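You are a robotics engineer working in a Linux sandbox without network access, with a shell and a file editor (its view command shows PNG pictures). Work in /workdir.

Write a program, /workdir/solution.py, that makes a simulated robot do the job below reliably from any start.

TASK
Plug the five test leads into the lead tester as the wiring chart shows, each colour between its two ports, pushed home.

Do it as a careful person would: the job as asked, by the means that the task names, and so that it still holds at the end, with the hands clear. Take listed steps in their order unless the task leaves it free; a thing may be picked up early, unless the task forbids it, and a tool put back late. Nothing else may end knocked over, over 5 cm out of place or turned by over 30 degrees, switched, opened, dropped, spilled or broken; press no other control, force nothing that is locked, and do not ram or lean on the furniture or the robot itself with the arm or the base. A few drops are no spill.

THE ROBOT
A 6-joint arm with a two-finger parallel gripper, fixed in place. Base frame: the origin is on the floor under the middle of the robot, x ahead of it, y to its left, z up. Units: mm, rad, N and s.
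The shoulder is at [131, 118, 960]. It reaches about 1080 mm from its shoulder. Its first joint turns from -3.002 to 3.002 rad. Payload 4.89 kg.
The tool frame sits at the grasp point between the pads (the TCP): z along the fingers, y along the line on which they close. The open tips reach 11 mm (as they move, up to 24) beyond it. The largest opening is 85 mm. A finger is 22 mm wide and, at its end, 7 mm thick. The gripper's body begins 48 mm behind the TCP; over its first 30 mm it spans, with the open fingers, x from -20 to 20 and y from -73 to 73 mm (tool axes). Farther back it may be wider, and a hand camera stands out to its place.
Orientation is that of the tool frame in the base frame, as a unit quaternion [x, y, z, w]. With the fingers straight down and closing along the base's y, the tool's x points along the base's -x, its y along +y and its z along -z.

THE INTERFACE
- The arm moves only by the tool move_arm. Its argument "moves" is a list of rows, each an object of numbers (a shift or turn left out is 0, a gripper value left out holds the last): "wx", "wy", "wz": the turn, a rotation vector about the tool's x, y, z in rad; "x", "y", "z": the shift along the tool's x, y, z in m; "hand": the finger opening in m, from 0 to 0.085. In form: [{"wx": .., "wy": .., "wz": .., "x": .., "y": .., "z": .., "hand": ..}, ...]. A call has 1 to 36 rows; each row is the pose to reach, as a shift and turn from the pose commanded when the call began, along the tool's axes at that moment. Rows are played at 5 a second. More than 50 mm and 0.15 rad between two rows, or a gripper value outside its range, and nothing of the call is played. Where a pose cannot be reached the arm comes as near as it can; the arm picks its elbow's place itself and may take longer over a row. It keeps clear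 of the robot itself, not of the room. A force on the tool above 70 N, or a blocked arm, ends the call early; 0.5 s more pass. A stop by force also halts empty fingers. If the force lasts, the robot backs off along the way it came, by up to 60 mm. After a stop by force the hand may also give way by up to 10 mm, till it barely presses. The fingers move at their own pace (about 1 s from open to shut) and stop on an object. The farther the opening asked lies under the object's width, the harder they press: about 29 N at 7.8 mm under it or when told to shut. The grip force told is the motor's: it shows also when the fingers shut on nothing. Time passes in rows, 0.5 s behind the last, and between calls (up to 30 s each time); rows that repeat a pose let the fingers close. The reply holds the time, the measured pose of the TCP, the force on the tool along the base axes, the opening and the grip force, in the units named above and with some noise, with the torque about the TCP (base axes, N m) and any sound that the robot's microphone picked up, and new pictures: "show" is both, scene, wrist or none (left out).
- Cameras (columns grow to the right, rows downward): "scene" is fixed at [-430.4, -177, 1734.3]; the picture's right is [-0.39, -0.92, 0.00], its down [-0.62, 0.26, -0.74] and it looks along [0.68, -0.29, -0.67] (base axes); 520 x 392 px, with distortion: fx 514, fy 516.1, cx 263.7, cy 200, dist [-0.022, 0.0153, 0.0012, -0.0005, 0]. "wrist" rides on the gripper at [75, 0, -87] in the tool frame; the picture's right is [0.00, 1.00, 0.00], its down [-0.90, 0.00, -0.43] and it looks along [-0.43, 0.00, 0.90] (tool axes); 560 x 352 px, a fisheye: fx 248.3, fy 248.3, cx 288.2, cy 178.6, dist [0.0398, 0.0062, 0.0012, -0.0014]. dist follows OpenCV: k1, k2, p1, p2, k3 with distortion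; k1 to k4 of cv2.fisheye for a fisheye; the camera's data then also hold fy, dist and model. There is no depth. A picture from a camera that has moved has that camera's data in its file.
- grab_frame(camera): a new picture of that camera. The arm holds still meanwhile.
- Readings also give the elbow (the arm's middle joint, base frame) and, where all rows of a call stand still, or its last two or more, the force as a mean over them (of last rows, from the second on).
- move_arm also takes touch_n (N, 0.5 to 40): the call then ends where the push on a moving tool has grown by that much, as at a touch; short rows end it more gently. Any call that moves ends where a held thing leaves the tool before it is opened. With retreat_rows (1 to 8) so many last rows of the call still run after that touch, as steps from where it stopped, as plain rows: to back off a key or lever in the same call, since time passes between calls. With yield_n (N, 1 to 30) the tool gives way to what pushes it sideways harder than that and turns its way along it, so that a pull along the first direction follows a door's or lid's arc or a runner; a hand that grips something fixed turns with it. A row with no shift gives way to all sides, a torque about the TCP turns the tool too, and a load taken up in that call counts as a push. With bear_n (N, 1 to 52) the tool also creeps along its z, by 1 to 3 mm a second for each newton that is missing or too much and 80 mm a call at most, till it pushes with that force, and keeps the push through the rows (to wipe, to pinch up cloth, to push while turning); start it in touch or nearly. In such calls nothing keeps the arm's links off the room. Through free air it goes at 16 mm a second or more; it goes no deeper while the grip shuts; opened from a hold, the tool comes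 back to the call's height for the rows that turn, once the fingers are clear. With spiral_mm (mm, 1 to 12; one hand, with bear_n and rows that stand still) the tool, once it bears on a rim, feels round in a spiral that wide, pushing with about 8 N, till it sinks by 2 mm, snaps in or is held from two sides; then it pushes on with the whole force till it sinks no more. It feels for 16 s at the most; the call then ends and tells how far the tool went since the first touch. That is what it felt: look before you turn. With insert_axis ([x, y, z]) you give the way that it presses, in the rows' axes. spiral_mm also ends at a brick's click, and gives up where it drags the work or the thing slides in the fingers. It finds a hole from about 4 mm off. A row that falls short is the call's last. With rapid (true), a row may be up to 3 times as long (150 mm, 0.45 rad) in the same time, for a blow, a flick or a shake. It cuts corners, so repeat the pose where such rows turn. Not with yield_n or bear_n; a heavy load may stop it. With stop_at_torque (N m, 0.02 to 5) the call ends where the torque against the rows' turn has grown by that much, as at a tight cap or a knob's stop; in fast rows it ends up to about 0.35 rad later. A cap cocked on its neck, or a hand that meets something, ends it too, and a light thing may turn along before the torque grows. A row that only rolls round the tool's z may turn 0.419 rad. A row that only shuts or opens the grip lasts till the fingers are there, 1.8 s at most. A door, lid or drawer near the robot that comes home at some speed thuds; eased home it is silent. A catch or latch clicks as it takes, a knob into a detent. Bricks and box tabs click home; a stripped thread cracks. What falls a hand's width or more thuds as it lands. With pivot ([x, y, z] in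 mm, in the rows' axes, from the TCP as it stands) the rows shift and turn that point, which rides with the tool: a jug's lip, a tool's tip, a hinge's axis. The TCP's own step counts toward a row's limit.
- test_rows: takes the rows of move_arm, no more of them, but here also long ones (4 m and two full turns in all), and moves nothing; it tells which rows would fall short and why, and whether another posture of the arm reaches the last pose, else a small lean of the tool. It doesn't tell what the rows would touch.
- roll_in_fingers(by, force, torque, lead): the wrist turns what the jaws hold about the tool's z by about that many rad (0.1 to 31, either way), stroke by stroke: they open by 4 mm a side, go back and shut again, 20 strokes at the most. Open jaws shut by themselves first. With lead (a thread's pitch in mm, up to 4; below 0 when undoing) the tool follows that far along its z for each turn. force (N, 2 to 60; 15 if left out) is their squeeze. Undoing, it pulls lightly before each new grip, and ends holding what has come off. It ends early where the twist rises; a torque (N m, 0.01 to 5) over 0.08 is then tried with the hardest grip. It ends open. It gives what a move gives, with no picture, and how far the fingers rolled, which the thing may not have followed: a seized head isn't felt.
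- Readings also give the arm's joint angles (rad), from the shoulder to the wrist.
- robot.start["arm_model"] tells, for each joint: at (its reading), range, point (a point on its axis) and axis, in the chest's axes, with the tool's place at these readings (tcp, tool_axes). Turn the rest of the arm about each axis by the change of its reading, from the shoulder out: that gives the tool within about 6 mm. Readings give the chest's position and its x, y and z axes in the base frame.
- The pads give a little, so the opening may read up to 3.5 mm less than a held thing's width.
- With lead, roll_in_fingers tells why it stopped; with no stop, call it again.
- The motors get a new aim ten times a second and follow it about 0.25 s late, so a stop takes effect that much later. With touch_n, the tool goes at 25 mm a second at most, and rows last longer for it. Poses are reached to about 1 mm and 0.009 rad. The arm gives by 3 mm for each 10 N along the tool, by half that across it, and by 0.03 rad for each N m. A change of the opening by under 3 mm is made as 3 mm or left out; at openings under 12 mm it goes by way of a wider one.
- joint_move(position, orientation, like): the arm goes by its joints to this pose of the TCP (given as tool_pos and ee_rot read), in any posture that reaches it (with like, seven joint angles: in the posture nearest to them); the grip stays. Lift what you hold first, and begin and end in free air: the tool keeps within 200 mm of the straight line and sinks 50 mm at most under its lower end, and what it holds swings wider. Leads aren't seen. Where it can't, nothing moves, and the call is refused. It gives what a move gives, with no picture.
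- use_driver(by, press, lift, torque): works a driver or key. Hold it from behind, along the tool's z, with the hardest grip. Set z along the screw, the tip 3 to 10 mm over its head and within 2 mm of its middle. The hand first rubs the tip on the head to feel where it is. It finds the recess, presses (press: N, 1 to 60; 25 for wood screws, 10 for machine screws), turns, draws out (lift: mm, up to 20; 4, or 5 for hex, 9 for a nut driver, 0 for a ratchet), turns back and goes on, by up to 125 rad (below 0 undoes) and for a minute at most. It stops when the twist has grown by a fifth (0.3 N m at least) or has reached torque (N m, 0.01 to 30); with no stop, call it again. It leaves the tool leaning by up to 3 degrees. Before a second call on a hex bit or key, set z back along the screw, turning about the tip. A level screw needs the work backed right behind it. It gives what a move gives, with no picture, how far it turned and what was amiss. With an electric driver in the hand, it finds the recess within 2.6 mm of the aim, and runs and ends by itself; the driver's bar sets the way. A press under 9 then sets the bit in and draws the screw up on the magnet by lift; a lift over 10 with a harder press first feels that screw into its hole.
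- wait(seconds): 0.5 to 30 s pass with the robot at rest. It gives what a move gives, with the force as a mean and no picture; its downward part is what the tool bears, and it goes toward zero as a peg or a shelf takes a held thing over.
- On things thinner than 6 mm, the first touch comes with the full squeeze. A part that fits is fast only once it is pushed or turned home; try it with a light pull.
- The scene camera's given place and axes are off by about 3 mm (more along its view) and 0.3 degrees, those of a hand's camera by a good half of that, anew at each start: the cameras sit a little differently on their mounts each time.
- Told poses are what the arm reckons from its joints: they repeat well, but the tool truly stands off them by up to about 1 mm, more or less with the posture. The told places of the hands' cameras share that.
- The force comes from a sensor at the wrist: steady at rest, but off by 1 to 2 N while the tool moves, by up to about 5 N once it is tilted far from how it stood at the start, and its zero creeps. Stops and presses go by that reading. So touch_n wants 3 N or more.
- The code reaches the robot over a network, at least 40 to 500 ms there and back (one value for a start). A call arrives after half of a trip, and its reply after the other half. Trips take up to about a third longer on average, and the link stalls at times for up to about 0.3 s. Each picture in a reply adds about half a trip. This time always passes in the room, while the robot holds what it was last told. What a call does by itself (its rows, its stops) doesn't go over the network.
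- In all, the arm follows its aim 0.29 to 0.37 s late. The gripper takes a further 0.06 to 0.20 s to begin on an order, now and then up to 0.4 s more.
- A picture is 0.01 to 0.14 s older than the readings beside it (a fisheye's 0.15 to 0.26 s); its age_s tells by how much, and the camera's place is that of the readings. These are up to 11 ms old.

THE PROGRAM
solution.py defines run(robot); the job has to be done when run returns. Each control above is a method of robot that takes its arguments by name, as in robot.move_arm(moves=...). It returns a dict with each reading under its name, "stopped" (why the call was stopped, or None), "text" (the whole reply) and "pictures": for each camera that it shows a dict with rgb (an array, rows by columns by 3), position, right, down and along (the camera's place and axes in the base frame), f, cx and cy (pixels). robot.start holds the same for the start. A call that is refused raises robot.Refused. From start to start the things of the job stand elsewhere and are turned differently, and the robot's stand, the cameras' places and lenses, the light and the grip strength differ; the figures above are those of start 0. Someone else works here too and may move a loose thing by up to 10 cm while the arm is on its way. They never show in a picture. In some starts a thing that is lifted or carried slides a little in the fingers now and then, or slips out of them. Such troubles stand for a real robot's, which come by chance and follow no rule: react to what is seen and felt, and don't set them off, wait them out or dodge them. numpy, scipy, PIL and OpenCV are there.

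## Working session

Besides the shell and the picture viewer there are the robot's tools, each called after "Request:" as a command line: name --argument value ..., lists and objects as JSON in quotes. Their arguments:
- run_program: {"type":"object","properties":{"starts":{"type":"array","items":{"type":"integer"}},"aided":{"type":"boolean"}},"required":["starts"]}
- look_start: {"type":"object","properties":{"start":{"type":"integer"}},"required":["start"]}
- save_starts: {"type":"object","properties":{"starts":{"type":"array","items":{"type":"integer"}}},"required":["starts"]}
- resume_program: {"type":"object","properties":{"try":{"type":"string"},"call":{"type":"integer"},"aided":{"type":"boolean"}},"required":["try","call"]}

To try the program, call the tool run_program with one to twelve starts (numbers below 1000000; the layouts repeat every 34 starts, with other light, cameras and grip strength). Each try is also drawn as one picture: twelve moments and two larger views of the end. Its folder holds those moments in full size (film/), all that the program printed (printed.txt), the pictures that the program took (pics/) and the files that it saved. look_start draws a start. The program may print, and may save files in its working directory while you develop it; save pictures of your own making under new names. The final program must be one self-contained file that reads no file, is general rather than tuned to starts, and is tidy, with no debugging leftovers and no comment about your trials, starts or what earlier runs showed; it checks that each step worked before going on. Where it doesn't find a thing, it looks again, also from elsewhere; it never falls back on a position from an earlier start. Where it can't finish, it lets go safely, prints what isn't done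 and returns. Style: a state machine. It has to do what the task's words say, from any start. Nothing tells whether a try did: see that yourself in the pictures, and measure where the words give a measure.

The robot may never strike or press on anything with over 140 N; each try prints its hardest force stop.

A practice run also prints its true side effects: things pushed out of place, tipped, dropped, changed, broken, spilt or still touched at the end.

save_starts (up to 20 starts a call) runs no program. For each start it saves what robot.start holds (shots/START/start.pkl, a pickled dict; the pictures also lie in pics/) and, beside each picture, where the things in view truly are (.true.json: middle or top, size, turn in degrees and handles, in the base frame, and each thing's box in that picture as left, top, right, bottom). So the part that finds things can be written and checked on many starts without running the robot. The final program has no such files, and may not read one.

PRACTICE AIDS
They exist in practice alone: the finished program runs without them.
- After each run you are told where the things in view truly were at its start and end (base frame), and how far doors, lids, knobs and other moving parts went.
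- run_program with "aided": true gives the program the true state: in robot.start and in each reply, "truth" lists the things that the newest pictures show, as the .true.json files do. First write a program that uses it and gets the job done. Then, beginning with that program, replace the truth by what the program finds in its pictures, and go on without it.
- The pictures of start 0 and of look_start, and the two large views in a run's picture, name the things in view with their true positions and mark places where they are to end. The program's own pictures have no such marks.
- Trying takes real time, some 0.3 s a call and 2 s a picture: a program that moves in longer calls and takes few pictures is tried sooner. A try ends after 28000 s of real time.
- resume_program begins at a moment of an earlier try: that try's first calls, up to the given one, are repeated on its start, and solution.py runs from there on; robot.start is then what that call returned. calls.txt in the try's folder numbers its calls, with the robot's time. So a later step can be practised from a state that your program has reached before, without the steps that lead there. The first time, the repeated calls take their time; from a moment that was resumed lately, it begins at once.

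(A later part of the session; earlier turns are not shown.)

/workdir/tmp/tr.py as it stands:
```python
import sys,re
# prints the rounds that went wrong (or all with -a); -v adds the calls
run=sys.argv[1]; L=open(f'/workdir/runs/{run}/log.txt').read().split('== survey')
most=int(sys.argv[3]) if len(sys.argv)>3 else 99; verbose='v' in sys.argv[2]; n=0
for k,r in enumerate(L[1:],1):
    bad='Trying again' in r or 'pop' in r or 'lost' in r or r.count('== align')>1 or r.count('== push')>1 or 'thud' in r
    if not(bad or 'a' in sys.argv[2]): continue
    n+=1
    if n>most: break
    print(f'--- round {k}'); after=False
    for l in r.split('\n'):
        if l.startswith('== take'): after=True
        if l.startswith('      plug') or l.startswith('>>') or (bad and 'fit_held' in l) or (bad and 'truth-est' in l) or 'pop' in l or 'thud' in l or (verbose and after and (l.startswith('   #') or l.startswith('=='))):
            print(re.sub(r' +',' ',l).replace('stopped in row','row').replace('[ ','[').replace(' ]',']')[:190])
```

Request:
run_program --starts '[1049,1050,1052,1053,1037,1041,1046,1051,1020,1021,1023,1028]'

```text
start 1049: the program ran to its end; ended at 2477 s after 698 calls; force stops 2, the hardest at 70 N; side effects: none; picture: runs/027_start1049/film.png
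truly, at the start (base frame, mm): yellow test lead middle [569.0, -524.0, 743.0]; yellow lead plug middle [608.0, -640.0, 746.0], turned -172.0 degrees; yellow lead plug middle [563.0, -646.0, 746.0], turned -172.0 degrees; blue test lead middle [761.0, -481.0, 741.0]; blue lead plug middle [710.0, -592.0, 746.0], turned 144.0 degrees; blue lead plug middle [673.0, -565.0, 746.0], turned 144.0 degrees; red test lead middle [404.0, -471.0, 743.0]; red lead plug middle [395.0, -593.0, 746.0], turned 165.0 degrees; red lead plug middle [350.0, -581.0, 746.0], turned 165.0 degrees; green test lead middle [469.0, -541.0, 743.0]; green lead plug middle [468.0, -662.0, 746.0], turned 169.0 degrees; green lead plug middle [423.0, -654.0, 746.0], turned 169.0 degrees; black test lead middle [213.0, -511.0, 743.0]; black lead plug middle [263.0, -623.0, 746.0], turned -167.0 degrees; black lead plug middle [218.0, -633.0, 746.0], turned -167.0 degrees
truly, at the end (base frame, mm): yellow test lead middle [526.0, -588.0, 770.0]; yellow lead plug middle [683.0, -672.0, 780.0], turned -180.0 degrees; yellow lead plug middle [399.0, -671.0, 780.0], turned -179.0 degrees; blue test lead middle [482.0, -615.0, 779.0]; blue lead plug middle [313.0, -671.0, 780.0], turned 174.0 degrees; blue lead plug middle [639.0, -672.0, 780.0], turned -180.0 degrees; red test lead middle [496.0, -566.0, 765.0]; red lead plug middle [595.0, -672.0, 780.0], turned -180.0 degrees; red lead plug middle [443.0, -672.0, 780.0], turned 180.0 degrees; green test lead middle [540.0, -559.0, 768.0]; green lead plug middle [551.0, -672.0, 780.0], turned -1.0 degrees; green lead plug middle [446.0, -548.0, 749.0], turned -140.0 degrees; black test lead middle [429.0, -573.0, 775.0]; black lead plug middle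 [355.0, -672.0, 780.0], turned 180.0 degrees; black lead plug middle [507.0, -673.0, 780.0], turned -180.0 degrees; wiring chart middle [401.0, -906.0, 873.0], turned -177.0 degrees
aken afresh; green plug was laid down to be taken afresh; green plug was laid down to be taken afresh; green plug was laid down to be taken afresh; green plug was laid down to be taken afresh; green plug was laid down to be taken afresh; green plug was laid down to be taken afresh; green plug was laid down to be taken afresh; no way to take green plug; Port E has lost its plug.; green plug was laid down to be taken afresh; green plug was laid down to be taken afresh; green plug was laid down to be taken afresh; green plug was laid down to be taken afresh; green plug was laid down to be taken afresh; fingers met something on their way down; Not done: green to E, pushing B home, pushing D home
survey 46 take 44 align 11 push 11 park 32 press 0 pics 308 cpu 190

start 1050: the program ran to its end; ended at 537 s after 183 calls; force stops 0; side effects: none; picture: runs/027_start1050/film.png
truly, at the start (base frame, mm): yellow test lead middle [532.0, -445.0, 743.0]; yellow lead plug middle [580.0, -556.0, 746.0], turned -167.0 degrees; yellow lead plug middle [536.0, -566.0, 746.0], turned -167.0 degrees; blue test lead middle [720.0, -405.0, 743.0]; blue lead plug middle [724.0, -527.0, 746.0], turned 171.0 degrees; blue lead plug middle [678.0, -519.0, 746.0], turned 171.0 degrees; red test lead middle [372.0, -426.0, 743.0]; red lead plug middle [397.0, -545.0, 746.0], turned -179.0 degrees; red lead plug middle [351.0, -546.0, 746.0], turned -179.0 degrees; green test lead middle [450.0, -474.0, 743.0]; green lead plug middle [476.0, -593.0, 746.0], turned -178.0 degrees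; green lead plug middle [430.0, -595.0, 746.0], turned -178.0 degrees; black test lead middle [296.0, -486.0, 743.0]; black lead plug middle [321.0, -605.0, 746.0], turned -179.0 degrees; black lead plug middle [275.0, -606.0, 746.0], turned -179.0 degrees; housing carton middle [45.0, -522.0, 751.0], turned -96.0 degrees
truly, at the end (base frame, mm): yellow test lead middle [541.0, -550.0, 768.0]; yellow lead plug middle [399.0, -623.0, 780.0], turned 180.0 degrees; yellow lead plug middle [683.0, -623.0, 780.0], turned -180.0 degrees; blue test lead middle [475.0, -550.0, 770.0]; blue lead plug middle [311.0, -623.0, 780.0], turned 180.0 degrees; blue lead plug middle [639.0, -622.0, 780.0], turned -180.0 degrees; red test lead middle [497.0, -529.0, 762.0]; red lead plug middle [443.0, -623.0, 780.0], turned 180.0 degrees; red lead plug middle [595.0, -623.0, 780.0], turned -180.0 degrees; green test lead middle [412.0, -529.0, 762.0]; green lead plug middle [551.0, -622.0, 780.0], turned -180.0 degrees; green lead plug middle [267.0, -623.0, 780.0], turned 180.0 degrees; black test lead middle [442.0, -521.0, 760.0]; black lead plug middle [355.0, -623.0, 780.0], turned 180.0 degrees; black lead plug middle [507.0, -623.0, 780.0], turned 180.0 degrees; wiring chart middle [423.0, -871.0, 873.0], turned 177.0 degrees
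All five leads are plugged in.
survey 11 take 10 align 10 push 10 park 0 press 0 pics 81 cpu 55

start 1052: the program ran to its end; ended at 548 s after 182 calls; force stops 0; side effects: none; picture: runs/027_start1052/film.png
truly, at the start (base frame, mm): yellow test lead middle [554.0, -530.0, 743.0]; yellow lead plug middle [575.0, -651.0, 746.0], turned 179.0 degrees; yellow lead plug middle [529.0, -650.0, 746.0], turned 179.0 degrees; blue test lead middle [733.0, -579.0, 743.0]; blue lead plug middle [683.0, -690.0, 746.0], turned 145.0 degrees; blue lead plug middle [645.0, -663.0, 746.0], turned 145.0 degrees; red test lead middle [414.0, -542.0, 743.0]; red lead plug middle [404.0, -664.0, 746.0], turned 164.0 degrees; red lead plug middle [359.0, -651.0, 746.0], turned 164.0 degrees; green test lead middle [490.0, -611.0, 744.0]; green lead plug middle [558.0, -713.0, 746.0], turned 173.0 degrees; green lead plug middle [512.0, -707.0, 746.0], turned 173.0 degrees; black test lead middle [264.0, -476.0, 743.0]; black lead plug middle [326.0, -581.0, 746.0], turned -160.0 degrees; black lead plug middle [283.0, -596.0, 746.0], turned -160.0 degrees
truly, at the end (base frame, mm): yellow test lead middle [522.0, -639.0, 763.0]; yellow lead plug middle [683.0, -722.0, 780.0], turned 180.0 degrees; yellow lead plug middle [399.0, -723.0, 780.0], turned -180.0 degrees; blue test lead middle [476.0, -651.0, 766.0]; blue lead plug middle [311.0, -722.0, 780.0], turned 180.0 degrees; blue lead plug middle [639.0, -723.0, 780.0], turned -180.0 degrees; red test lead middle [486.0, -635.0, 762.0]; red lead plug middle [443.0, -723.0, 780.0], turned -180.0 degrees; red lead plug middle [595.0, -723.0, 780.0], turned -180.0 degrees; green test lead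 middle [413.0, -653.0, 764.0]; green lead plug middle [551.0, -722.0, 780.0], turned 180.0 degrees; green lead plug middle [267.0, -722.0, 780.0], turned 180.0 degrees; black test lead middle [429.0, -621.0, 762.0]; black lead plug middle [355.0, -723.0, 780.0], turned 180.0 degrees; black lead plug middle [507.0, -723.0, 780.0], turned -180.0 degrees; wiring chart middle [439.0, -969.0, 873.0], turned -179.0 degrees
All five leads are plugged in.
survey 11 take 10 align 10 push 10 park 0 press 0 pics 81 cpu 54

start 1053: the program ran to its end; ended at 636 s after 208 calls; force stops 0; side effects: none; picture: runs/027_start1053/film.png
truly, at the start (base frame, mm): yellow test lead middle [600.0, -530.0, 743.0]; yellow lead plug middle [642.0, -645.0, 746.0], turned -171.0 degrees; yellow lead plug middle [597.0, -652.0, 746.0], turned -171.0 degrees; blue test lead middle [751.0, -503.0, 743.0]; blue lead plug middle [779.0, -621.0, 746.0], turned -178.0 degrees; blue lead plug middle [733.0, -623.0, 746.0], turned -178.0 degrees; red test lead middle [490.0, -423.0, 744.0]; red lead plug middle [517.0, -542.0, 746.0], turned -178.0 degrees; red lead plug middle [471.0, -543.0, 746.0], turned -178.0 degrees; green test lead middle [523.0, -490.0, 743.0]; green lead plug middle [559.0, -606.0, 746.0], turned -174.0 degrees; green lead plug middle [513.0, -611.0, 746.0], turned -174.0 degrees; black test lead middle [303.0, -427.0, 743.0]; black lead plug middle [378.0, -523.0, 746.0], turned -153.0 degrees; black lead plug middle [338.0, -544.0, 746.0], turned -153.0 degrees
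truly, at the end (base frame, mm): yellow test lead middle [595.0, -582.0, 760.0]; yellow lead plug middle [733.0, -673.0, 780.0], turned -180.0 degrees; yellow lead plug middle [449.0, -672.0, 780.0], turned 180.0 degrees; blue test lead middle [527.0, -596.0, 768.0]; blue lead plug middle [361.0, -673.0, 780.0], turned 180.0 degrees; blue lead plug middle [689.0, -673.0, 780.0], turned -180.0 degrees; red test lead middle [554.0, -579.0, 759.0]; red lead plug middle [493.0, -673.0, 780.0], turned 180.0 degrees; red lead plug middle [645.0, -672.0, 780.0], turned -180.0 degrees; green test lead middle [474.0, -595.0, 764.0]; green lead plug middle [601.0, -673.0, 780.0], turned -180.0 degrees; green lead plug middle [317.0, -672.0, 780.0], turned 180.0 degrees; black test lead middle [484.0, -589.0, 766.0]; black lead plug middle [405.0, -673.0, 780.0], turned 180.0 degrees; black lead plug middle [557.0, -672.0, 780.0], turned -180.0 degrees; wiring chart middle [544.0, -914.0, 873.0], turned -178.0 degrees
red plug was laid down to be taken afresh; All five leads are plugged in.
survey 12 take 11 align 11 push 10 park 1 press 0 pics 88 cpu 56

start 1037: the program ran to its end; ended at 2244 s after 605 calls; force stops 0; side effects: none; picture: runs/027_start1037/film.png
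truly, at the start (base frame, mm): yellow test lead middle [559.0, -585.0, 743.0]; yellow lead plug middle [530.0, -704.0, 746.0], turned 156.0 degrees; yellow lead plug middle [489.0, -684.0, 746.0], turned 158.0 degrees; blue test lead middle [594.0, -510.0, 744.0]; blue lead plug middle [669.0, -608.0, 746.0], turned -152.0 degrees; blue lead plug middle [628.0, -626.0, 746.0], turned -154.0 degrees; red test lead middle [249.0, -589.0, 745.0]; red lead plug middle [346.0, -654.0, 746.0], turned -141.0 degrees; red lead plug middle [305.0, -705.0, 746.0], turned -149.0 degrees; green test lead middle [387.0, -557.0, 743.0]; green lead plug middle [438.0, -668.0, 746.0], turned -166.0 degrees; green lead plug middle [394.0, -679.0, 746.0], turned -166.0 degrees; black test lead middle [241.0, -572.0, 743.0]; black lead plug middle [236.0, -693.0, 747.0], turned 169.0 degrees; black lead plug middle [193.0, -683.0, 746.0], turned 173.0 degrees
truly, at the end (base frame, mm): yellow test lead middle [473.0, -635.0, 762.0]; yellow lead plug middle [633.0, -723.0, 780.0], turned -180.0 degrees; yellow lead plug middle [349.0, -723.0, 780.0], turned -180.0 degrees; blue test lead middle [683.0, -610.0, 698.0]; blue lead plug middle [589.0, -723.0, 780.0], turned 180.0 degrees; red test lead middle [455.0, -629.0, 761.0]; red lead plug middle [393.0, -723.0, 780.0], turned 180.0 degrees; red lead plug middle [545.0, -723.0, 780.0], turned -180.0 degrees; green test lead middle [377.0, -641.0, 762.0]; green lead plug middle [501.0, -723.0, 780.0], turned -180.0 degrees; green lead plug middle [217.0, -723.0, 780.0], turned 180.0 degrees; black test lead middle [385.0, -623.0, 763.0]; black lead plug middle [305.0, -723.0, 780.0], turned 180.0 degrees; black lead plug middle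 [457.0, -722.0, 780.0], turned -180.0 degrees; wiring chart middle [427.0, -937.0, 873.0], turned -179.0 degrees; red lock tub middle [60.0, -552.0, 751.0], turned 180.0 degrees
; fingers met something on their way down; fingers met something on their way down; fingers met something on their way down; fingers met something on their way down; fingers met something on their way down; fingers met something on their way down; fingers met something on their way down; fingers met something on their way down; fingers shut on something else; fingers met something on their way down; fingers met something on their way down; fingers met something on their way down; fingers met something on their way down; fingers shut on something else; fingers met something on their way down; fingers met something on their way down; fingers met something on their way down; Not done: blue to D
survey 46 take 43 align 9 push 9 park 0 press 0 pics 355 cpu 233

start 1041: the program ran to its end; ended at 808 s after 243 calls; force stops 0; side effects: none; picture: runs/027_start1041/film.png
truly, at the start (base frame, mm): yellow test lead middle [571.0, -382.0, 743.0]; yellow lead plug middle [652.0, -474.0, 746.0], turned -149.0 degrees; yellow lead plug middle [612.0, -497.0, 746.0], turned -149.0 degrees; blue test lead middle [693.0, -414.0, 743.0]; blue lead plug middle [737.0, -528.0, 746.0], turned -170.0 degrees; blue lead plug middle [692.0, -536.0, 746.0], turned -170.0 degrees; red test lead middle [451.0, -418.0, 745.0]; red lead plug middle [416.0, -534.0, 747.0], turned 158.0 degrees; red lead plug middle [401.0, -523.0, 746.0], turned 162.0 degrees; green test lead middle [453.0, -432.0, 744.0]; green lead plug middle [547.0, -515.0, 746.0], turned -144.0 degrees; green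 lead plug middle [504.0, -539.0, 746.0], turned -139.0 degrees; black test lead middle [337.0, -329.0, 743.0]; black lead plug middle [343.0, -451.0, 746.0], turned 172.0 degrees; black lead plug middle [298.0, -445.0, 746.0], turned 172.0 degrees; red lock tub middle [160.0, -402.0, 751.0], turned 180.0 degrees
truly, at the end (base frame, mm): yellow test lead middle [583.0, -483.0, 760.0]; yellow lead plug middle [732.0, -572.0, 780.0], turned -178.0 degrees; yellow lead plug middle [449.0, -573.0, 780.0], turned 180.0 degrees; blue test lead middle [526.0, -502.0, 766.0]; blue lead plug middle [361.0, -573.0, 780.0], turned 180.0 degrees; blue lead plug middle [689.0, -573.0, 780.0], turned -180.0 degrees; red test lead middle [530.0, -489.0, 771.0]; red lead plug middle [645.0, -573.0, 780.0], turned 0.0 degrees; red lead plug middle [493.0, -573.0, 780.0], turned 0.0 degrees; green test lead middle [470.0, -487.0, 771.0]; green lead plug middle [601.0, -573.0, 780.0], turned -180.0 degrees; green lead plug middle [317.0, -572.0, 780.0], turned 180.0 degrees; black test lead middle [502.0, -473.0, 768.0]; black lead plug middle [557.0, -572.0, 780.0], turned -180.0 degrees; black lead plug middle [405.0, -573.0, 780.0], turned 180.0 degrees; wiring chart middle [484.0, -827.0, 873.0], turned 178.0 degrees
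red plug was laid down to be taken afresh; red plug was laid down to be taken afresh; red plug was laid down to be taken afresh; red plug was laid down to be taken afresh; All five leads are plugged in.
survey 15 take 14 align 11 push 10 park 4 press 0 pics 106 cpu 75

start 1046: the program ran to its end; ended at 521 s after 183 calls; force stops 0; side effects: none; picture: runs/027_start1046/film.png
truly, at the start (base frame, mm): yellow test lead middle [531.0, -530.0, 743.0]; yellow lead plug middle [544.0, -651.0, 746.0], turned 175.0 degrees; yellow lead plug middle [498.0, -649.0, 746.0], turned 175.0 degrees; blue test lead middle [526.0, -419.0, 743.0]; blue lead plug middle [615.0, -503.0, 746.0], turned -145.0 degrees; blue lead plug middle [577.0, -528.0, 746.0], turned -144.0 degrees; red test lead middle [379.0, -421.0, 743.0]; red lead plug middle [423.0, -540.0, 746.0], turned -166.0 degrees; red lead plug middle [377.0, -537.0, 746.0], turned -171.0 degrees; green test lead middle [422.0, -507.0, 743.0]; green lead plug middle [448.0, -627.0, 746.0], turned -178.0 degrees; green lead plug middle [403.0, -626.0, 746.0], turned -178.0 degrees; black test lead middle [210.0, -536.0, 743.0]; black lead plug middle [257.0, -648.0, 746.0], turned -168.0 degrees; black lead plug middle [212.0, -658.0, 746.0], turned -168.0 degrees
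truly, at the end (base frame, mm): yellow test lead middle [466.0, -590.0, 766.0]; yellow lead plug middle [633.0, -673.0, 780.0], turned -180.0 degrees; yellow lead plug middle [349.0, -673.0, 780.0], turned -180.0 degrees; blue test lead middle [429.0, -598.0, 772.0]; blue lead plug middle [261.0, -673.0, 780.0], turned 180.0 degrees; blue lead plug middle [589.0, -673.0, 780.0], turned -180.0 degrees; red test lead middle [453.0, -562.0, 758.0]; red lead plug middle [545.0, -673.0, 780.0], turned -180.0 degrees; red lead plug middle [392.0, -672.0, 780.0], turned -177.0 degrees; green test lead middle [373.0, -588.0, 763.0]; green lead plug middle [501.0, -673.0, 780.0], turned -180.0 degrees; green lead plug middle [217.0, -673.0, 780.0], turned 180.0 degrees; black test lead middle [379.0, -571.0, 760.0]; black lead plug middle [305.0, -673.0, 780.0], turned 180.0 degrees; black lead plug middle [457.0, -673.0, 780.0], turned -180.0 degrees; wiring chart middle [483.0, -905.0, 873.0], turned -177.0 degrees
All five leads are plugged in.
survey 11 take 10 align 11 push 10 park 0 press 0 pics 82 cpu 55

start 1051: the program ran to its end; ended at 2420 s after 669 calls; force stops 0; side effects: none; picture: runs/027_start1051/film.png
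truly, at the start (base frame, mm): yellow test lead middle [537.0, -451.0, 745.0]; yellow lead plug middle [587.0, -562.0, 746.0], turned -167.0 degrees; yellow lead plug middle [543.0, -573.0, 746.0], turned -166.0 degrees; blue test lead middle [639.0, -351.0, 742.0]; blue lead plug middle [675.0, -467.0, 746.0], turned -174.0 degrees; blue lead plug middle [629.0, -472.0, 746.0], turned -174.0 degrees; red test lead middle [403.0, -385.0, 743.0]; red lead plug middle [432.0, -504.0, 746.0], turned -177.0 degrees; red lead plug middle [386.0, -506.0, 746.0], turned -177.0 degrees; green test lead middle [512.0, -487.0, 743.0]; green lead plug middle [477.0, -604.0, 746.0], turned 152.0 degrees; green lead plug middle [437.0, -582.0, 746.0], turned 152.0 degrees; black test lead middle [257.0, -470.0, 743.0]; black lead plug middle [283.0, -589.0, 746.0], turned -179.0 degrees; black lead plug middle [237.0, -590.0, 746.0], turned -179.0 degrees; red lock tub middle [110.0, -452.0, 751.0], turned 180.0 degrees
truly, at the end (base frame, mm): yellow test lead middle [541.0, -529.0, 763.0]; yellow lead plug middle [683.0, -623.0, 780.0], turned -180.0 degrees; yellow lead plug middle [399.0, -623.0, 780.0], turned 180.0 degrees; blue test lead middle [733.0, -509.0, 698.0]; blue lead plug middle [760.0, -498.0, 518.0], turned -162.0 degrees; blue lead plug middle [639.0, -622.0, 780.0], turned 180.0 degrees; red test lead middle [512.0, -510.0, 759.0]; red lead plug middle [595.0, -623.0, 780.0], turned -180.0 degrees; red lead plug middle [443.0, -623.0, 780.0], turned 180.0 degrees; green test lead middle [415.0, -529.0, 762.0]; green lead plug middle [551.0, -623.0, 780.0], turned -180.0 degrees; green lead plug middle [267.0, -623.0, 780.0], turned 180.0 degrees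; black test lead middle [429.0, -521.0, 762.0]; black lead plug middle [355.0, -623.0, 780.0], turned 180.0 degrees; black lead plug middle [507.0, -622.0, 780.0], turned 180.0 degrees; wiring chart middle [428.0, -847.0, 873.0], turned 175.0 degrees
hing else; fingers met something on their way down; fingers shut on something else; fingers met something on their way down; fingers met something on their way down; fingers shut on something else; fingers shut on something else; fingers met something on their way down; fingers met something on their way down; fingers met something on their way down; fingers met something on their way down; fingers met something on their way down; fingers met something on their way down; fingers met something on their way down; fingers met something on their way down; fingers met something on their way down; fingers met something on their way down; fingers met something on their way down; Not done: blue to D
survey 46 take 44 align 9 push 9 park 0 press 0 pics 381 cpu 246

start 1020: the program ran to its end; ended at 1134 s after 375 calls; force stops 0; side effects: none; picture: runs/027_start1020/film.png
truly, at the start (base frame, mm): yellow test lead middle [453.0, -448.0, 743.0]; yellow lead plug middle [531.0, -541.0, 746.0], turned -151.0 degrees; yellow lead plug middle [491.0, -563.0, 746.0], turned -151.0 degrees; blue test lead middle [591.0, -413.0, 743.0]; blue lead plug middle [632.0, -527.0, 746.0], turned -171.0 degrees; blue lead plug middle [586.0, -534.0, 746.0], turned -171.0 degrees; red test lead middle [315.0, -522.0, 743.0]; red lead plug middle [363.0, -634.0, 746.0], turned -168.0 degrees; red lead plug middle [318.0, -644.0, 746.0], turned -168.0 degrees; green test lead middle [510.0, -537.0, 745.0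]; green lead plug middle [541.0, -653.0, 746.0], turned -177.0 degrees; green lead plug middle [495.0, -655.0, 746.0], turned -177.0 degrees; black test lead middle [226.0, -538.0, 743.0]; black lead plug middle [259.0, -655.0, 746.0], turned -175.0 degrees; black lead plug middle [213.0, -659.0, 746.0], turned -175.0 degrees; red lock tub middle [60.0, -502.0, 751.0], turned 180.0 degrees
truly, at the end (base frame, mm): yellow test lead middle [479.0, -585.0, 766.0]; yellow lead plug middle [633.0, -673.0, 780.0], turned -180.0 degrees; yellow lead plug middle [349.0, -672.0, 780.0], turned 180.0 degrees; blue test lead middle [426.0, -598.0, 768.0]; blue lead plug middle [261.0, -672.0, 780.0], turned 179.0 degrees; blue lead plug middle [589.0, -672.0, 780.0], turned -180.0 degrees; red test lead middle [452.0, -585.0, 764.0]; red lead plug middle [545.0, -672.0, 780.0], turned -179.0 degrees; red lead plug middle [393.0, -672.0, 780.0], turned 180.0 degrees; green test lead middle [370.0, -601.0, 770.0]; green lead plug middle [217.0, -672.0, 780.0], turned -1.0 degrees; green lead plug middle [501.0, -672.0, 780.0], turned -180.0 degrees; black test lead middle [392.0, -577.0, 765.0]; black lead plug middle [305.0, -673.0, 780.0], turned 180.0 degrees; black lead plug middle [457.0, -673.0, 780.0], turned 180.0 degrees; wiring chart middle [416.0, -913.0, 873.0], turned 180.0 degrees
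black plug was laid down to be taken afresh; black plug was laid down to be taken afresh; green plug was laid down to be taken afresh; green plug was laid down to be taken afresh; fingers shut on something else; fingers shut on something else; green plug was laid down to be taken afresh; green plug was laid down to be taken afresh; All five leads are plugged in.
survey 19 take 18 align 25 push 18 park 6 press 0 pics 144 cpu 84

start 1021: the program ran to its end; ended at 593 s after 195 calls; force stops 0; side effects: none; picture: runs/027_start1021/film.png
truly, at the start (base frame, mm): yellow test lead middle [554.0, -546.0, 743.0]; yellow lead plug middle [593.0, -662.0, 746.0], turned -172.0 degrees; yellow lead plug middle [547.0, -668.0, 746.0], turned -172.0 degrees; blue test lead middle [677.0, -477.0, 743.0]; blue lead plug middle [667.0, -599.0, 746.0], turned 164.0 degrees; blue lead plug middle [622.0, -586.0, 746.0], turned 164.0 degrees; red test lead middle [359.0, -533.0, 744.0]; red lead plug middle [376.0, -647.0, 746.0], turned 179.0 degrees; red lead plug middle [341.0, -657.0, 746.0], turned -180.0 degrees; green test lead middle [425.0, -552.0, 744.0]; green lead plug middle [489.0, -659.0, 746.0], turned -161.0 degrees; green lead plug middle [444.0, -669.0, 746.0], turned -161.0 degrees; black test lead middle [195.0, -588.0, 743.0]; black lead plug middle [260.0, -690.0, 746.0], turned -158.0 degrees; black lead plug middle [217.0, -708.0, 746.0], turned -158.0 degrees; red lock tub middle [110.0, -552.0, 751.0], turned 180.0 degrees
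truly, at the end (base frame, mm): yellow test lead middle [541.0, -629.0, 762.0]; yellow lead plug middle [683.0, -722.0, 780.0], turned -180.0 degrees; yellow lead plug middle [399.0, -723.0, 780.0], turned 180.0 degrees; blue test lead middle [475.0, -654.0, 768.0]; blue lead plug middle [311.0, -723.0, 780.0], turned 180.0 degrees; blue lead plug middle [639.0, -722.0, 780.0], turned -180.0 degrees; red test lead middle [475.0, -648.0, 764.0]; red lead plug middle [443.0, -722.0, 780.0], turned 180.0 degrees; red lead plug middle [595.0, -723.0, 780.0], turned -180.0 degrees; green test lead middle [421.0, -638.0, 759.0]; green lead plug middle [551.0, -723.0, 780.0], turned 180.0 degrees; green lead plug middle [267.0, -722.0, 780.0], turned 180.0 degrees; black test lead middle [425.0, -619.0, 762.0]; black lead plug middle [355.0, -723.0, 780.0], turned 180.0 degrees; black lead plug middle [507.0, -723.0, 780.0], turned -180.0 degrees; wiring chart middle [483.0, -946.0, 873.0], turned -178.0 degrees
black plug got away; All five leads are plugged in.
survey 12 take 11 align 10 push 10 park 0 press 0 pics 87 cpu 60

start 1023: the program ran to its end; ended at 540 s after 182 calls; force stops 0; side effects: none; picture: runs/027_start1023/film.png
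truly, at the start (base frame, mm): yellow test lead middle [420.0, -479.0, 744.0]; yellow lead plug middle [485.0, -568.0, 746.0], turned -160.0 degrees; yellow lead plug middle [457.0, -604.0, 746.0], turned -159.0 degrees; blue test lead middle [609.0, -445.0, 743.0]; blue lead plug middle [641.0, -563.0, 746.0], turned -176.0 degrees; blue lead plug middle [595.0, -566.0, 746.0], turned -176.0 degrees; red test lead middle [316.0, -441.0, 757.0]; red lead plug middle [271.0, -548.0, 747.0], turned 41.0 degrees; red lead plug middle [234.0, -531.0, 747.0], turned -121.0 degrees; green test lead middle [365.0, -492.0, 743.0]; green lead plug middle [372.0, -613.0, 746.0], turned 179.0 degrees; green lead plug middle [330.0, -608.0, 746.0], turned 173.0 degrees; black test lead middle [189.0, -447.0, 743.0]; black lead plug middle [154.0, -564.0, 746.0], turned 153.0 degrees; black lead plug middle [113.0, -542.0, 746.0], turned 153.0 degrees; red lock tub middle [10.0, -452.0, 751.0], turned 180.0 degrees
truly, at the end (base frame, mm): yellow test lead middle [433.0, -540.0, 769.0]; yellow lead plug middle [583.0, -622.0, 780.0], turned -180.0 degrees; yellow lead plug middle [299.0, -623.0, 780.0], turned 180.0 degrees; blue test lead middle [382.0, -544.0, 779.0]; blue lead plug middle [211.0, -623.0, 780.0], turned 180.0 degrees; blue lead plug middle [539.0, -623.0, 780.0], turned -180.0 degrees; red test lead middle [412.0, -523.0, 763.0]; red lead plug middle [495.0, -622.0, 780.0], turned 0.0 degrees; red lead plug middle [343.0, -623.0, 780.0], turned 0.0 degrees; green test lead middle [310.0, -529.0, 762.0]; green lead plug middle [451.0, -623.0, 780.0], turned -180.0 degrees; green lead plug middle [167.0, -622.0, 780.0], turned 180.0 degrees; black test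 lead middle [332.0, -519.0, 770.0]; black lead plug middle [255.0, -623.0, 780.0], turned 180.0 degrees; black lead plug middle [407.0, -623.0, 780.0], turned -180.0 degrees; wiring chart middle [432.0, -857.0, 873.0], turned -176.0 degrees
All five leads are plugged in.
survey 11 take 10 align 10 push 10 park 0 press 0 pics 81 cpu 51

start 1028: the program ran to its end; ended at 776 s after 253 calls; force stops 0; side effects: none; picture: runs/027_start1028/film.png
truly, at the start (base frame, mm): yellow test lead middle [611.0, -449.0, 743.0]; yellow lead plug middle [586.0, -569.0, 746.0], turned 157.0 degrees; yellow lead plug middle [544.0, -551.0, 746.0], turned 157.0 degrees; blue test lead middle [712.0, -506.0, 743.0]; blue lead plug middle [687.0, -625.0, 746.0], turned 157.0 degrees; blue lead plug middle [644.0, -607.0, 746.0], turned 157.0 degrees; red test lead middle [425.0, -544.0, 746.0]; red lead plug middle [399.0, -661.0, 746.0], turned 156.0 degrees; red lead plug middle [357.0, -642.0, 746.0], turned 156.0 degrees; green test lead middle [455.0, -458.0, 743.0]; green lead plug middle [475.0, -571.0, 746.0], turned -169.0 degrees; green lead plug middle [430.0, -580.0, 746.0], turned -169.0 degrees; black test lead middle [408.0, -398.0, 742.0]; black lead plug middle [422.0, -519.0, 746.0], turned 176.0 degrees; black lead plug middle [376.0, -515.0, 746.0], turned 176.0 degrees; red lock tub middle [110.0, -502.0, 751.0], turned 180.0 degrees
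truly, at the end (base frame, mm): yellow test lead middle [534.0, -605.0, 774.0]; yellow lead plug middle [683.0, -672.0, 781.0], turned -180.0 degrees; yellow lead plug middle [399.0, -673.0, 780.0], turned 180.0 degrees; blue test lead middle [478.0, -599.0, 779.0]; blue lead plug middle [311.0, -672.0, 780.0], turned 180.0 degrees; blue lead plug middle [639.0, -672.0, 780.0], turned -180.0 degrees; red test lead middle [492.0, -568.0, 759.0]; red lead plug middle [595.0, -672.0, 780.0], turned -180.0 degrees; red lead plug middle [443.0, -672.0, 780.0], turned -180.0 degrees; green test lead middle [414.0, -580.0, 762.0]; green lead plug middle [551.0, -673.0, 780.0], turned -180.0 degrees; green lead plug middle [267.0, -673.0, 780.0], turned 180.0 degrees; black test lead middle [440.0, -560.0, 759.0]; black lead plug middle [507.0, -672.0, 780.0], turned 180.0 degrees; black lead plug middle [355.0, -673.0, 780.0], turned 180.0 degrees; wiring chart middle [506.0, -913.0, 873.0], turned -177.0 degrees
yellow plug was laid down to be taken afresh; yellow plug was laid down to be taken afresh; yellow plug was laid down to be taken afresh; All five leads are plugged in.
survey 14 take 13 align 12 push 10 park 3 press 1 pics 114 cpu 73
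```

```bash
cd /workdir/tmp; python3 tr.py 027_start1037 v 2 | cut -c1-170 | head -50; grep -n -E "thud|plug blue|loose blue" ../runs/027_start1037/log.txt | head -30 | cut -c1-170; echo; grep -n -E "thud|plug blue|loose blue" ../runs/027_start1051/log.txt | head -24 | cut -c1-170
```

```text
--- round 10
>> Trying again: the blue plug is not where it was seen
--- round 11
>> Trying again: the blue plug is not where it was seen
25:      loose blue q0.84 [ 107.3 -202.6  -34.3] h26 p1.8 r0 <<2
26:      loose blue q0.83 [ 125.1 -243.7  -34.7] h28 p-0.3 r-2 
39:      plug blue >2 q0.73 [ 107.2 -202.8  -34. ] h26 p2.4 r-2 | cost 0.0 behind 7.5 open 27 entry None tool [ 117.1 -197.5  -12.9] h26 p-10.2 r-1 PIC 10
70:      loose blue q0.83 [ 125.5 -244.1  -34.7] h23 p-0.4 r-2 
114:      loose blue q0.81 [ 125.2 -244.4  -34.8] h22 p-0.4 r-2 
158:      loose blue q0.80 [ 111.3 -281.6  -34.7] h24 p0.2 r-2 
204:      loose blue q0.44 [217.3 457.6 -29.6] h-150 p24.1 r57 
244:      loose blue q0.42 [242.2 410.5   3.2] h-169 p12.8 r-0 
283:      loose blue q0.39 [220.9 450.5 -24.2] h-168 p12.8 r-2 
321:      loose blue q0.46 [216.8 455.2 -27.4] h-146 p22.6 r59 
395:      loose blue q0.44 [218.9 454.5 -27. ] h-159 p18.9 r56 <<D
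413:      loose blue q0.44 [219.6 452.7 -26.8] h-163 p17.6 r73 <<D
431:      loose blue q0.40 [221.9 447.9 -31. ] h-160 p12.1 r37 <<D
438:      plug blue >D q0.00 [221.9 447.9 -31. ] h-160 p12.1 r37 | cost 1.9 behind 43 open 17 entry None tool [205.1 420.3   1.3] h-82 p0.0 r0 PIC 91
455:      loose blue q0.42 [219.2 454.  -26.4] h-161 p15.4 r57 <<D
462:      plug blue >D q0.00 [219.2 454.  -26.4] h-161 p15.4 r57 | cost 2.6 behind 68 open 17 entry None tool [207.7 403.5  15.3] h-78 p0.0 r0 PIC 99
479:      loose blue q0.44 [216.6 454.1 -26.8] h-146 p22.2 r60 <<D
486:      plug blue >D q0.00 [216.6 454.1 -26.8] h-146 p22.2 r60 | cost 3.0 behind 68 open 17 entry None tool [227.7 417.7   0.8] h34 p0.0 r0 PIC 107
503:      loose blue q0.42 [218.2 436.4 -15.2] h-166 p17.6 r-18 <<D
510:      plug blue >D q0.00 [218.2 436.4 -15.2] h-166 p17.6 r-18 | cost 3.2 behind 113 open 17 entry None tool [228.1 419.1  20.6] h93 p0.0 r0 PIC 115
527:      loose blue q0.40 [221.4 449.2 -23.7] h-171 p11.9 r3 <<D
534:      plug blue >D q0.00 [221.4 449.2 -23.7] h-171 p11.9 r3 | cost 2.9 behind 98 open 17 entry None tool [211.4 380.9  33.9] h-81 p0.0 r0 PIC 123
552:      loose blue q0.46 [216.8 455.5 -27.8] h-147 p22.1 r61 <<D
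559:      plug blue >D q0.00 [216.8 455.5 -27.8] h-147 p22.1 r61 | cost 3.7 behind 83 open 17 entry None tool [237.1 429.2  -1.2] h73 p-14.3 r0 PIC 131
580:      loose blue q0.47 [216.3 419.3  -1. ] h-168 p13.0 r-15 <<D
587:      plug blue >D q0.00 [216.3 419.3  -1. ] h-168 p13.0 r-15 | cost 3.4 behind 68 open 17 entry None tool [223.4 388.5  22.7] h32 p0.0 r14 PIC 139
605:      loose blue q0.44 [219.2 454.4 -26.6] h-161 p16.3 r58 <<D
612:      plug blue >D q0.00 [219.2 454.4 -26.6] h-161 p16.3 r58 | cost 4.2 behind 113 open 17 entry None tool [232.6 406.   28.6] h73 p0.0 r0 PIC 147
629:      loose blue q0.45 [216.9 454.6 -27.5] h-148 p23.2 r57 <<D
636:      plug blue >D q0.00 [216.9 454.6 -27.5] h-148 p23.2 r57 | cost 4.9 behind 83 open 17 entry None tool [233.8 423.    0.6] h62 p0.0 r0 PIC 155

26:      loose blue q0.81 [ 164.5 -199.8  -33.7] h6 p1.3 r-3 
27:      loose blue q0.81 [ 159.8 -154.   -33.9] h6 p-0.6 r-2 <<2
39:      plug blue >2 q0.72 [ 159.8 -153.4  -34.5] h6 p0.5 r-1 | cost 0.0 behind 7.5 open 27 entry None tool [ 171.8 -151.8  -12.8] h6 p-12.1 r-1 PIC 10
74:      loose blue q0.77 [ 147.6 -244.5  -33.6] h65 p0.9 r-5 
121:      loose blue q0.38 [242.  408.1   1.7] h-175 p14.0 r2 
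163:      loose blue q0.41 [216.9 439.  -23.4] h147 p2.0 r-18 
204:      loose blue q0.49 [215.7 458.1 -31. ] h-146 p22.5 r57 
244:      loose blue q0.45 [242.3 427.2   0.1] h-153 p-7.6 r5 
283:      loose blue q0.36 [226.  444.6 -29.4] h31 p-11.5 r58 
321:      loose blue q0.43 [216.  458.2 -31.2] h-147 p23.1 r55 
360:      loose blue q0.39 [241.4 407.6   2.6] h-173 p12.8 r-0 
396:      loose blue q0.39 [214.9 438.9 -24.1] h136 p-0.6 r-22 <<D
404:      plug blue >D q0.43 [221.1 429.5 -16.9] h5 p8.5 r-7 | cost 3.5 behind 13 open 36 entry None tool [234.7 434.8   1.8] h5 p-4.1 r-3 PIC 76
421:      loose blue q0.48 [215.8 457.5 -30.5] h-145 p21.1 r57 <<D
440:      loose blue q0.38 [241.5 409.7   2.5] h-171 p9.8 r2 <<D
446:      plug blue >D q0.00 [241.5 409.7   2.5] h-171 p9.8 r2 | cost 1.9 behind 43 open 17 entry None tool [201.  414.8  18. ] h-30 p0.0 r0 PIC 92
464:      loose blue q0.39 [217.  438.6 -23.4] h147 p1.9 r-15 <<D
472:      plug blue >D q0.00 [217.  438.6 -23.4] h147 p1.9 r-15 | cost 2.1 behind 53 open 17 entry None tool [207.5 476.8 -16. ] h59 p0.0 r0 PIC 101
489:      loose blue q0.45 [217.9 456.5 -29.7] h-157 p19.7 r57 <<D
497:      plug blue >D q0.00 [217.9 456.5 -29.7] h-157 p19.7 r57 | cost 3.2 behind 68 open 17 entry None tool [223.1 413.1   2. ] h13 p0.0 r0 PIC 110
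514:      loose blue q0.41 [241.6 409.2   3.5] h-170 p9.1 r1 <<D
520:      plug blue >D q0.00 [241.6 409.2   3.5] h-170 p9.1 r1 | cost 2.4 behind 68 open 17 entry None tool [199.8 431.    6.1] h81 p0.0 r0 PIC 117
542:      loose blue q0.47 [215.2 462.9 -33. ] h-11 p11.4 r-55 <<D
550:      plug blue >D q0.00 [215.2 462.9 -33. ] h-11 p11.4 r-55 | cost 13.4 behind 113 open 17 entry None tool [201.8 461.9 -13.6] h79 p-14.3 r0 PIC 129
```

View /workdir/runs/027_start1051/film.png

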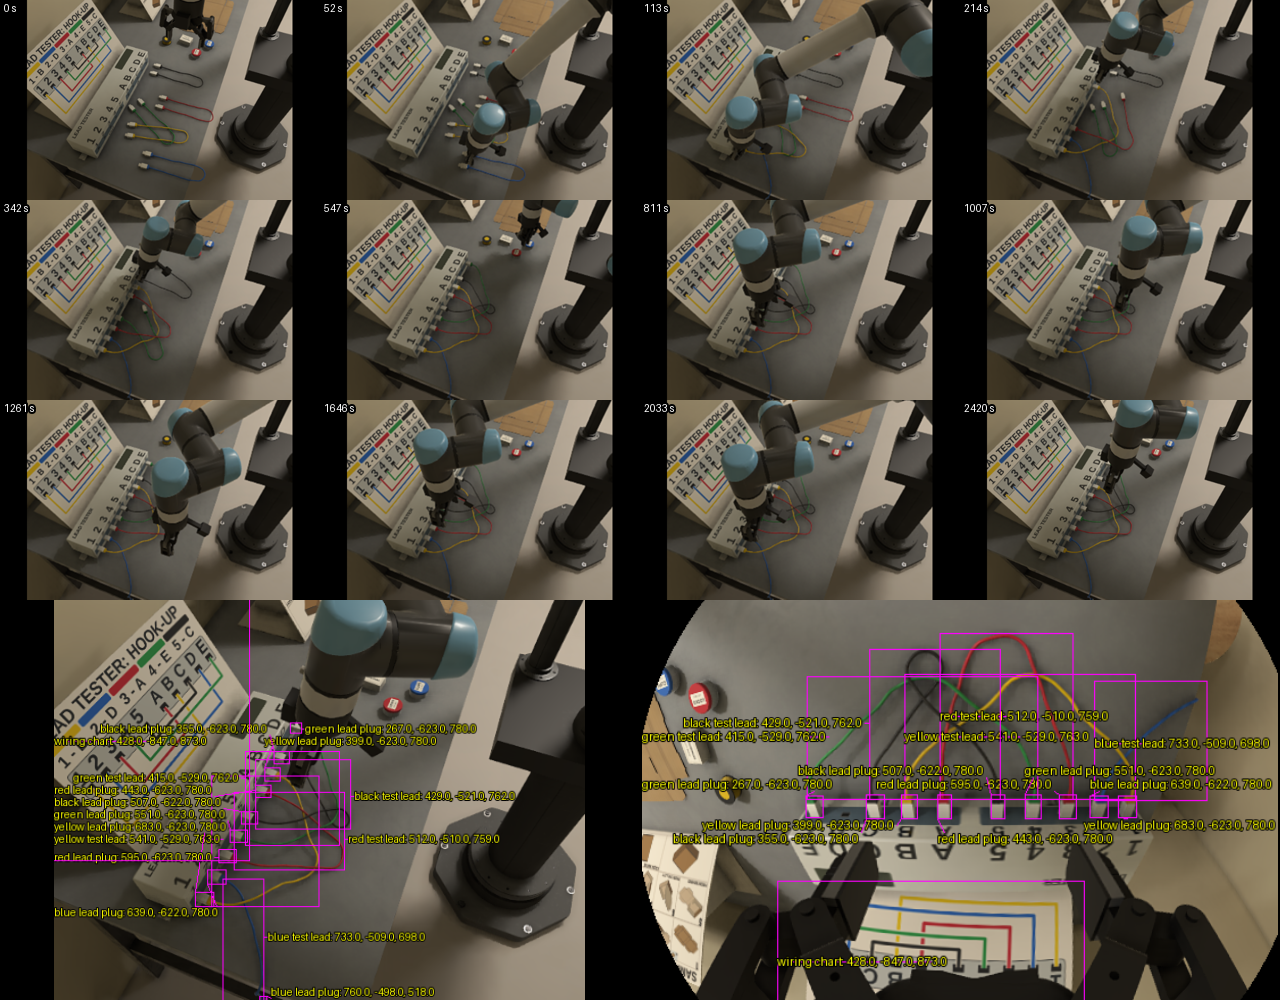

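```bash
cd /workdir/tmp; cat m2.py | head -20; grep -n -E "^      plug|PIC" ../runs/027_start1051/log.txt | sed -n 5,30p | cut -c1-130;  grep -n -E "^      plug" ../runs/027_start1037/log.txt | head -6| cut -c1-130; ls ../runs/027_start1051/pics | head -4
```

```text
import sys,cv2,numpy as np,glob,os
run=sys.argv[1]; ids=[int(a) for a in sys.argv[3:]]; cols=int(sys.argv[2])
fs=sorted(glob.glob(f'/workdir/runs/{run}/pics/*.png'),key=lambda f:int(os.path.basename(f).split('_')[0]))[1:]
ims=[]
for i in ids:
    im=cv2.imread(fs[i]); im=cv2.resize(im,(560,352))[:270,30:-30].copy(); cv2.putText(im,str(i),(5,20),0,0.7,(0,0,255),2); ims.append(im)
while len(ims)%cols: ims.append(np.zeros_like(ims[0]))
cv2.imwrite('/workdir/tmp/m.png',np.vstack([np.hstack(ims[k:k+cols]) for k in range(0,len(ims),cols)]))
17:   #11 t30.2 [175.1  -0.5 160. ] F [0.3 0.4 0.3] w 85.2 0.0 PIC 6 
18:   #12 t32.4 [ 85.6 150.4 149.9] F [ 0.1  0.3 -0.1] w 85.2 0.2 PIC 7 
36:   #13 t39.6 [175.2 -99.5  55.2] F [ 0.5 -0.1  0. ] w 85.2 0.2 PIC 8 
37:   #14 t41.4 [ 104.7 -153.8   86.8] F [ 0.4 -0.   0.2] w 85.2 0.1 PIC 9 
38:   #15 t43.2 [ 174.8 -208.7   55.2] F [0.3 0.4 0.2] w 85.2 0.1 PIC 10 
39:      plug blue >2 q0.72 [ 159.8 -153.4  -34.5] h6 p0.5 r-1 | cost 0.0 behind 7.5 open 27 entry None tool [ 171.8 -151.8  -12.8
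48:   #21 t62.1 [  50.4 -153.5   34.6] F [0.8 0.5 0.1] w 14.7 24.5 PIC 11 
61:   #26 t74.5 [  85.  -110.2  150.1] F [ 0.8  0.6 -0. ] w 85.2 0.0 PIC 12 
62:   #27 t76.7 [175.1  25.1 159.6] F [0.3 0.6 0.3] w 85.2 0.1 PIC 13 
63:   #28 t78.9 [ 84.6 175.5 150.6] F [0.5 0.8 0.3] w 85.2 0.1 PIC 14 
80:   #29 t84.2 [ 85.4 -57.4  55.4] F [0.3 0.4 0.2] w 85.2 0.0 PIC 15 
81:   #30 t86.0 [  14.5 -112.1   87. ] F [ 0.4  0.2 -0.1] w 85.2 0.0 PIC 16 
82:   #31 t87.8 [  84.7 -166.8   55.4] F [ 0.1  0.7 -0.2] w 85.2 0.0 PIC 17 
83:      plug yellow >1 q0.77 [  69.6 -112.2  -34.5] h13 p0.4 r1 | cost 0.0 behind 7.5 open 27 entry None tool [  81.5 -109.6  -12
92:   #37 t107.4 [  50.4 -196.5   34.7] F [ 0.7  0.3 -0.2] w 15.3 24.0 PIC 18 
105:   #42 t119.9 [  85.9 -160.4  150. ] F [0.7 0.4 0.2] w 85.2 0.0 PIC 19 
106:   #43 t122.1 [175.6 -24.5 159.7] F [0.5 0.6 0. ] w 85.2 0.0 PIC 20 
107:   #44 t124.3 [ 85.  125.5 150.7] F [ 0.2  0.8 -0. ] w 85.2 0.1 PIC 21 
123:   #45 t129.1 [143.9  98.6  55.3] F [0.1 0.4 0.1] w 85.2 0.0 PIC 22 
124:   #46 t130.9 [73.9 43.7 86.3] F [ 0.7  0.6 -0.4] w 85.2 0.2 PIC 23 
125:   #47 t132.7 [143.2 -11.5  55.3] F [0.2 1.  0.2] w 85.2 0.1 PIC 24 
126:      plug red >3 q0.79 [127.6  43.6 -34.7] h3 p0.8 r-1 | cost 0.0 behind 7.5 open 27 entry None tool [139.6  44.4 -12.9] h3 p
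135:   #53 t155.5 [  50.  -109.4   34.2] F [0.7 0.4 0.3] w 14.7 24.8 PIC 25 
148:   #58 t168.1 [  85.  -134.9  150.3] F [0.8 0.7 0.2] w 85.2 0.1 PIC 26 
149:   #59 t170.3 [175.    0.1 161. ] F [0.5 0.6 0. ] w 85.2 0.0 PIC 27 
150:   #60 t172.5 [ 85.  149.6 150.7] F [ 0.3  0.6 -0.2] w 85.2 0.1 PIC 28 
39:      plug blue >2 q0.73 [ 107.2 -202.8  -34. ] h26 p2.4 r-2 | cost 0.0 behind 7.5 open 27 entry None tool [ 117.1 -197.5  -12.
83:      plug red >A q0.80 [ 78.2  79.7 -33.8] h40 p-0.8 r-0 | cost 0.0 behind 7.5 open 27 entry None tool [ 87.9  87.7 -12.9] h40
126:      plug yellow >1 q0.78 [  28.2 -104.8  -34. ] h-24 p-0.6 r3 | cost 1.0 behind 7.5 open 20 entry None tool [  39.4 -110.5  
168:      plug yellow >B q0.78 [ 49.2 -63.3 -33.1] h-26 p-0.7 r1 | cost 0.0 behind 7.5 open 27 entry None tool [ 60.2 -68.7 -12.8]
209:      plug green >4 q0.82 [ 64.8 -13.5 -33.6] h14 p-0.4 r-0 | cost 0.0 behind 7.5 open 27 entry None tool [ 76.7 -10.5 -12.9] 
249:      plug red >3 q0.84 [ 26.7 120.4 -33.9] h38 p-0.0 r-0 | cost 0.8 behind 7.5 open 27 entry None tool [ 39.4 128.8 -12.4] h2
000_scene.json
000_scene.png
000_wrist.json
000_wrist.png
```

```bash
cd /workdir/tmp; python3 m2.py 027_start1051 2 5 12 16 19; cp m.png m1.png; python3 m2.py 027_start1037 2 5 19 26 33; python3 -c "
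import cv2,numpy as np
cv2.imwrite('m.png',np.vstack([cv2.imread('m1.png'),cv2.imread('m.png')]))"
```

```text
(no output)
```

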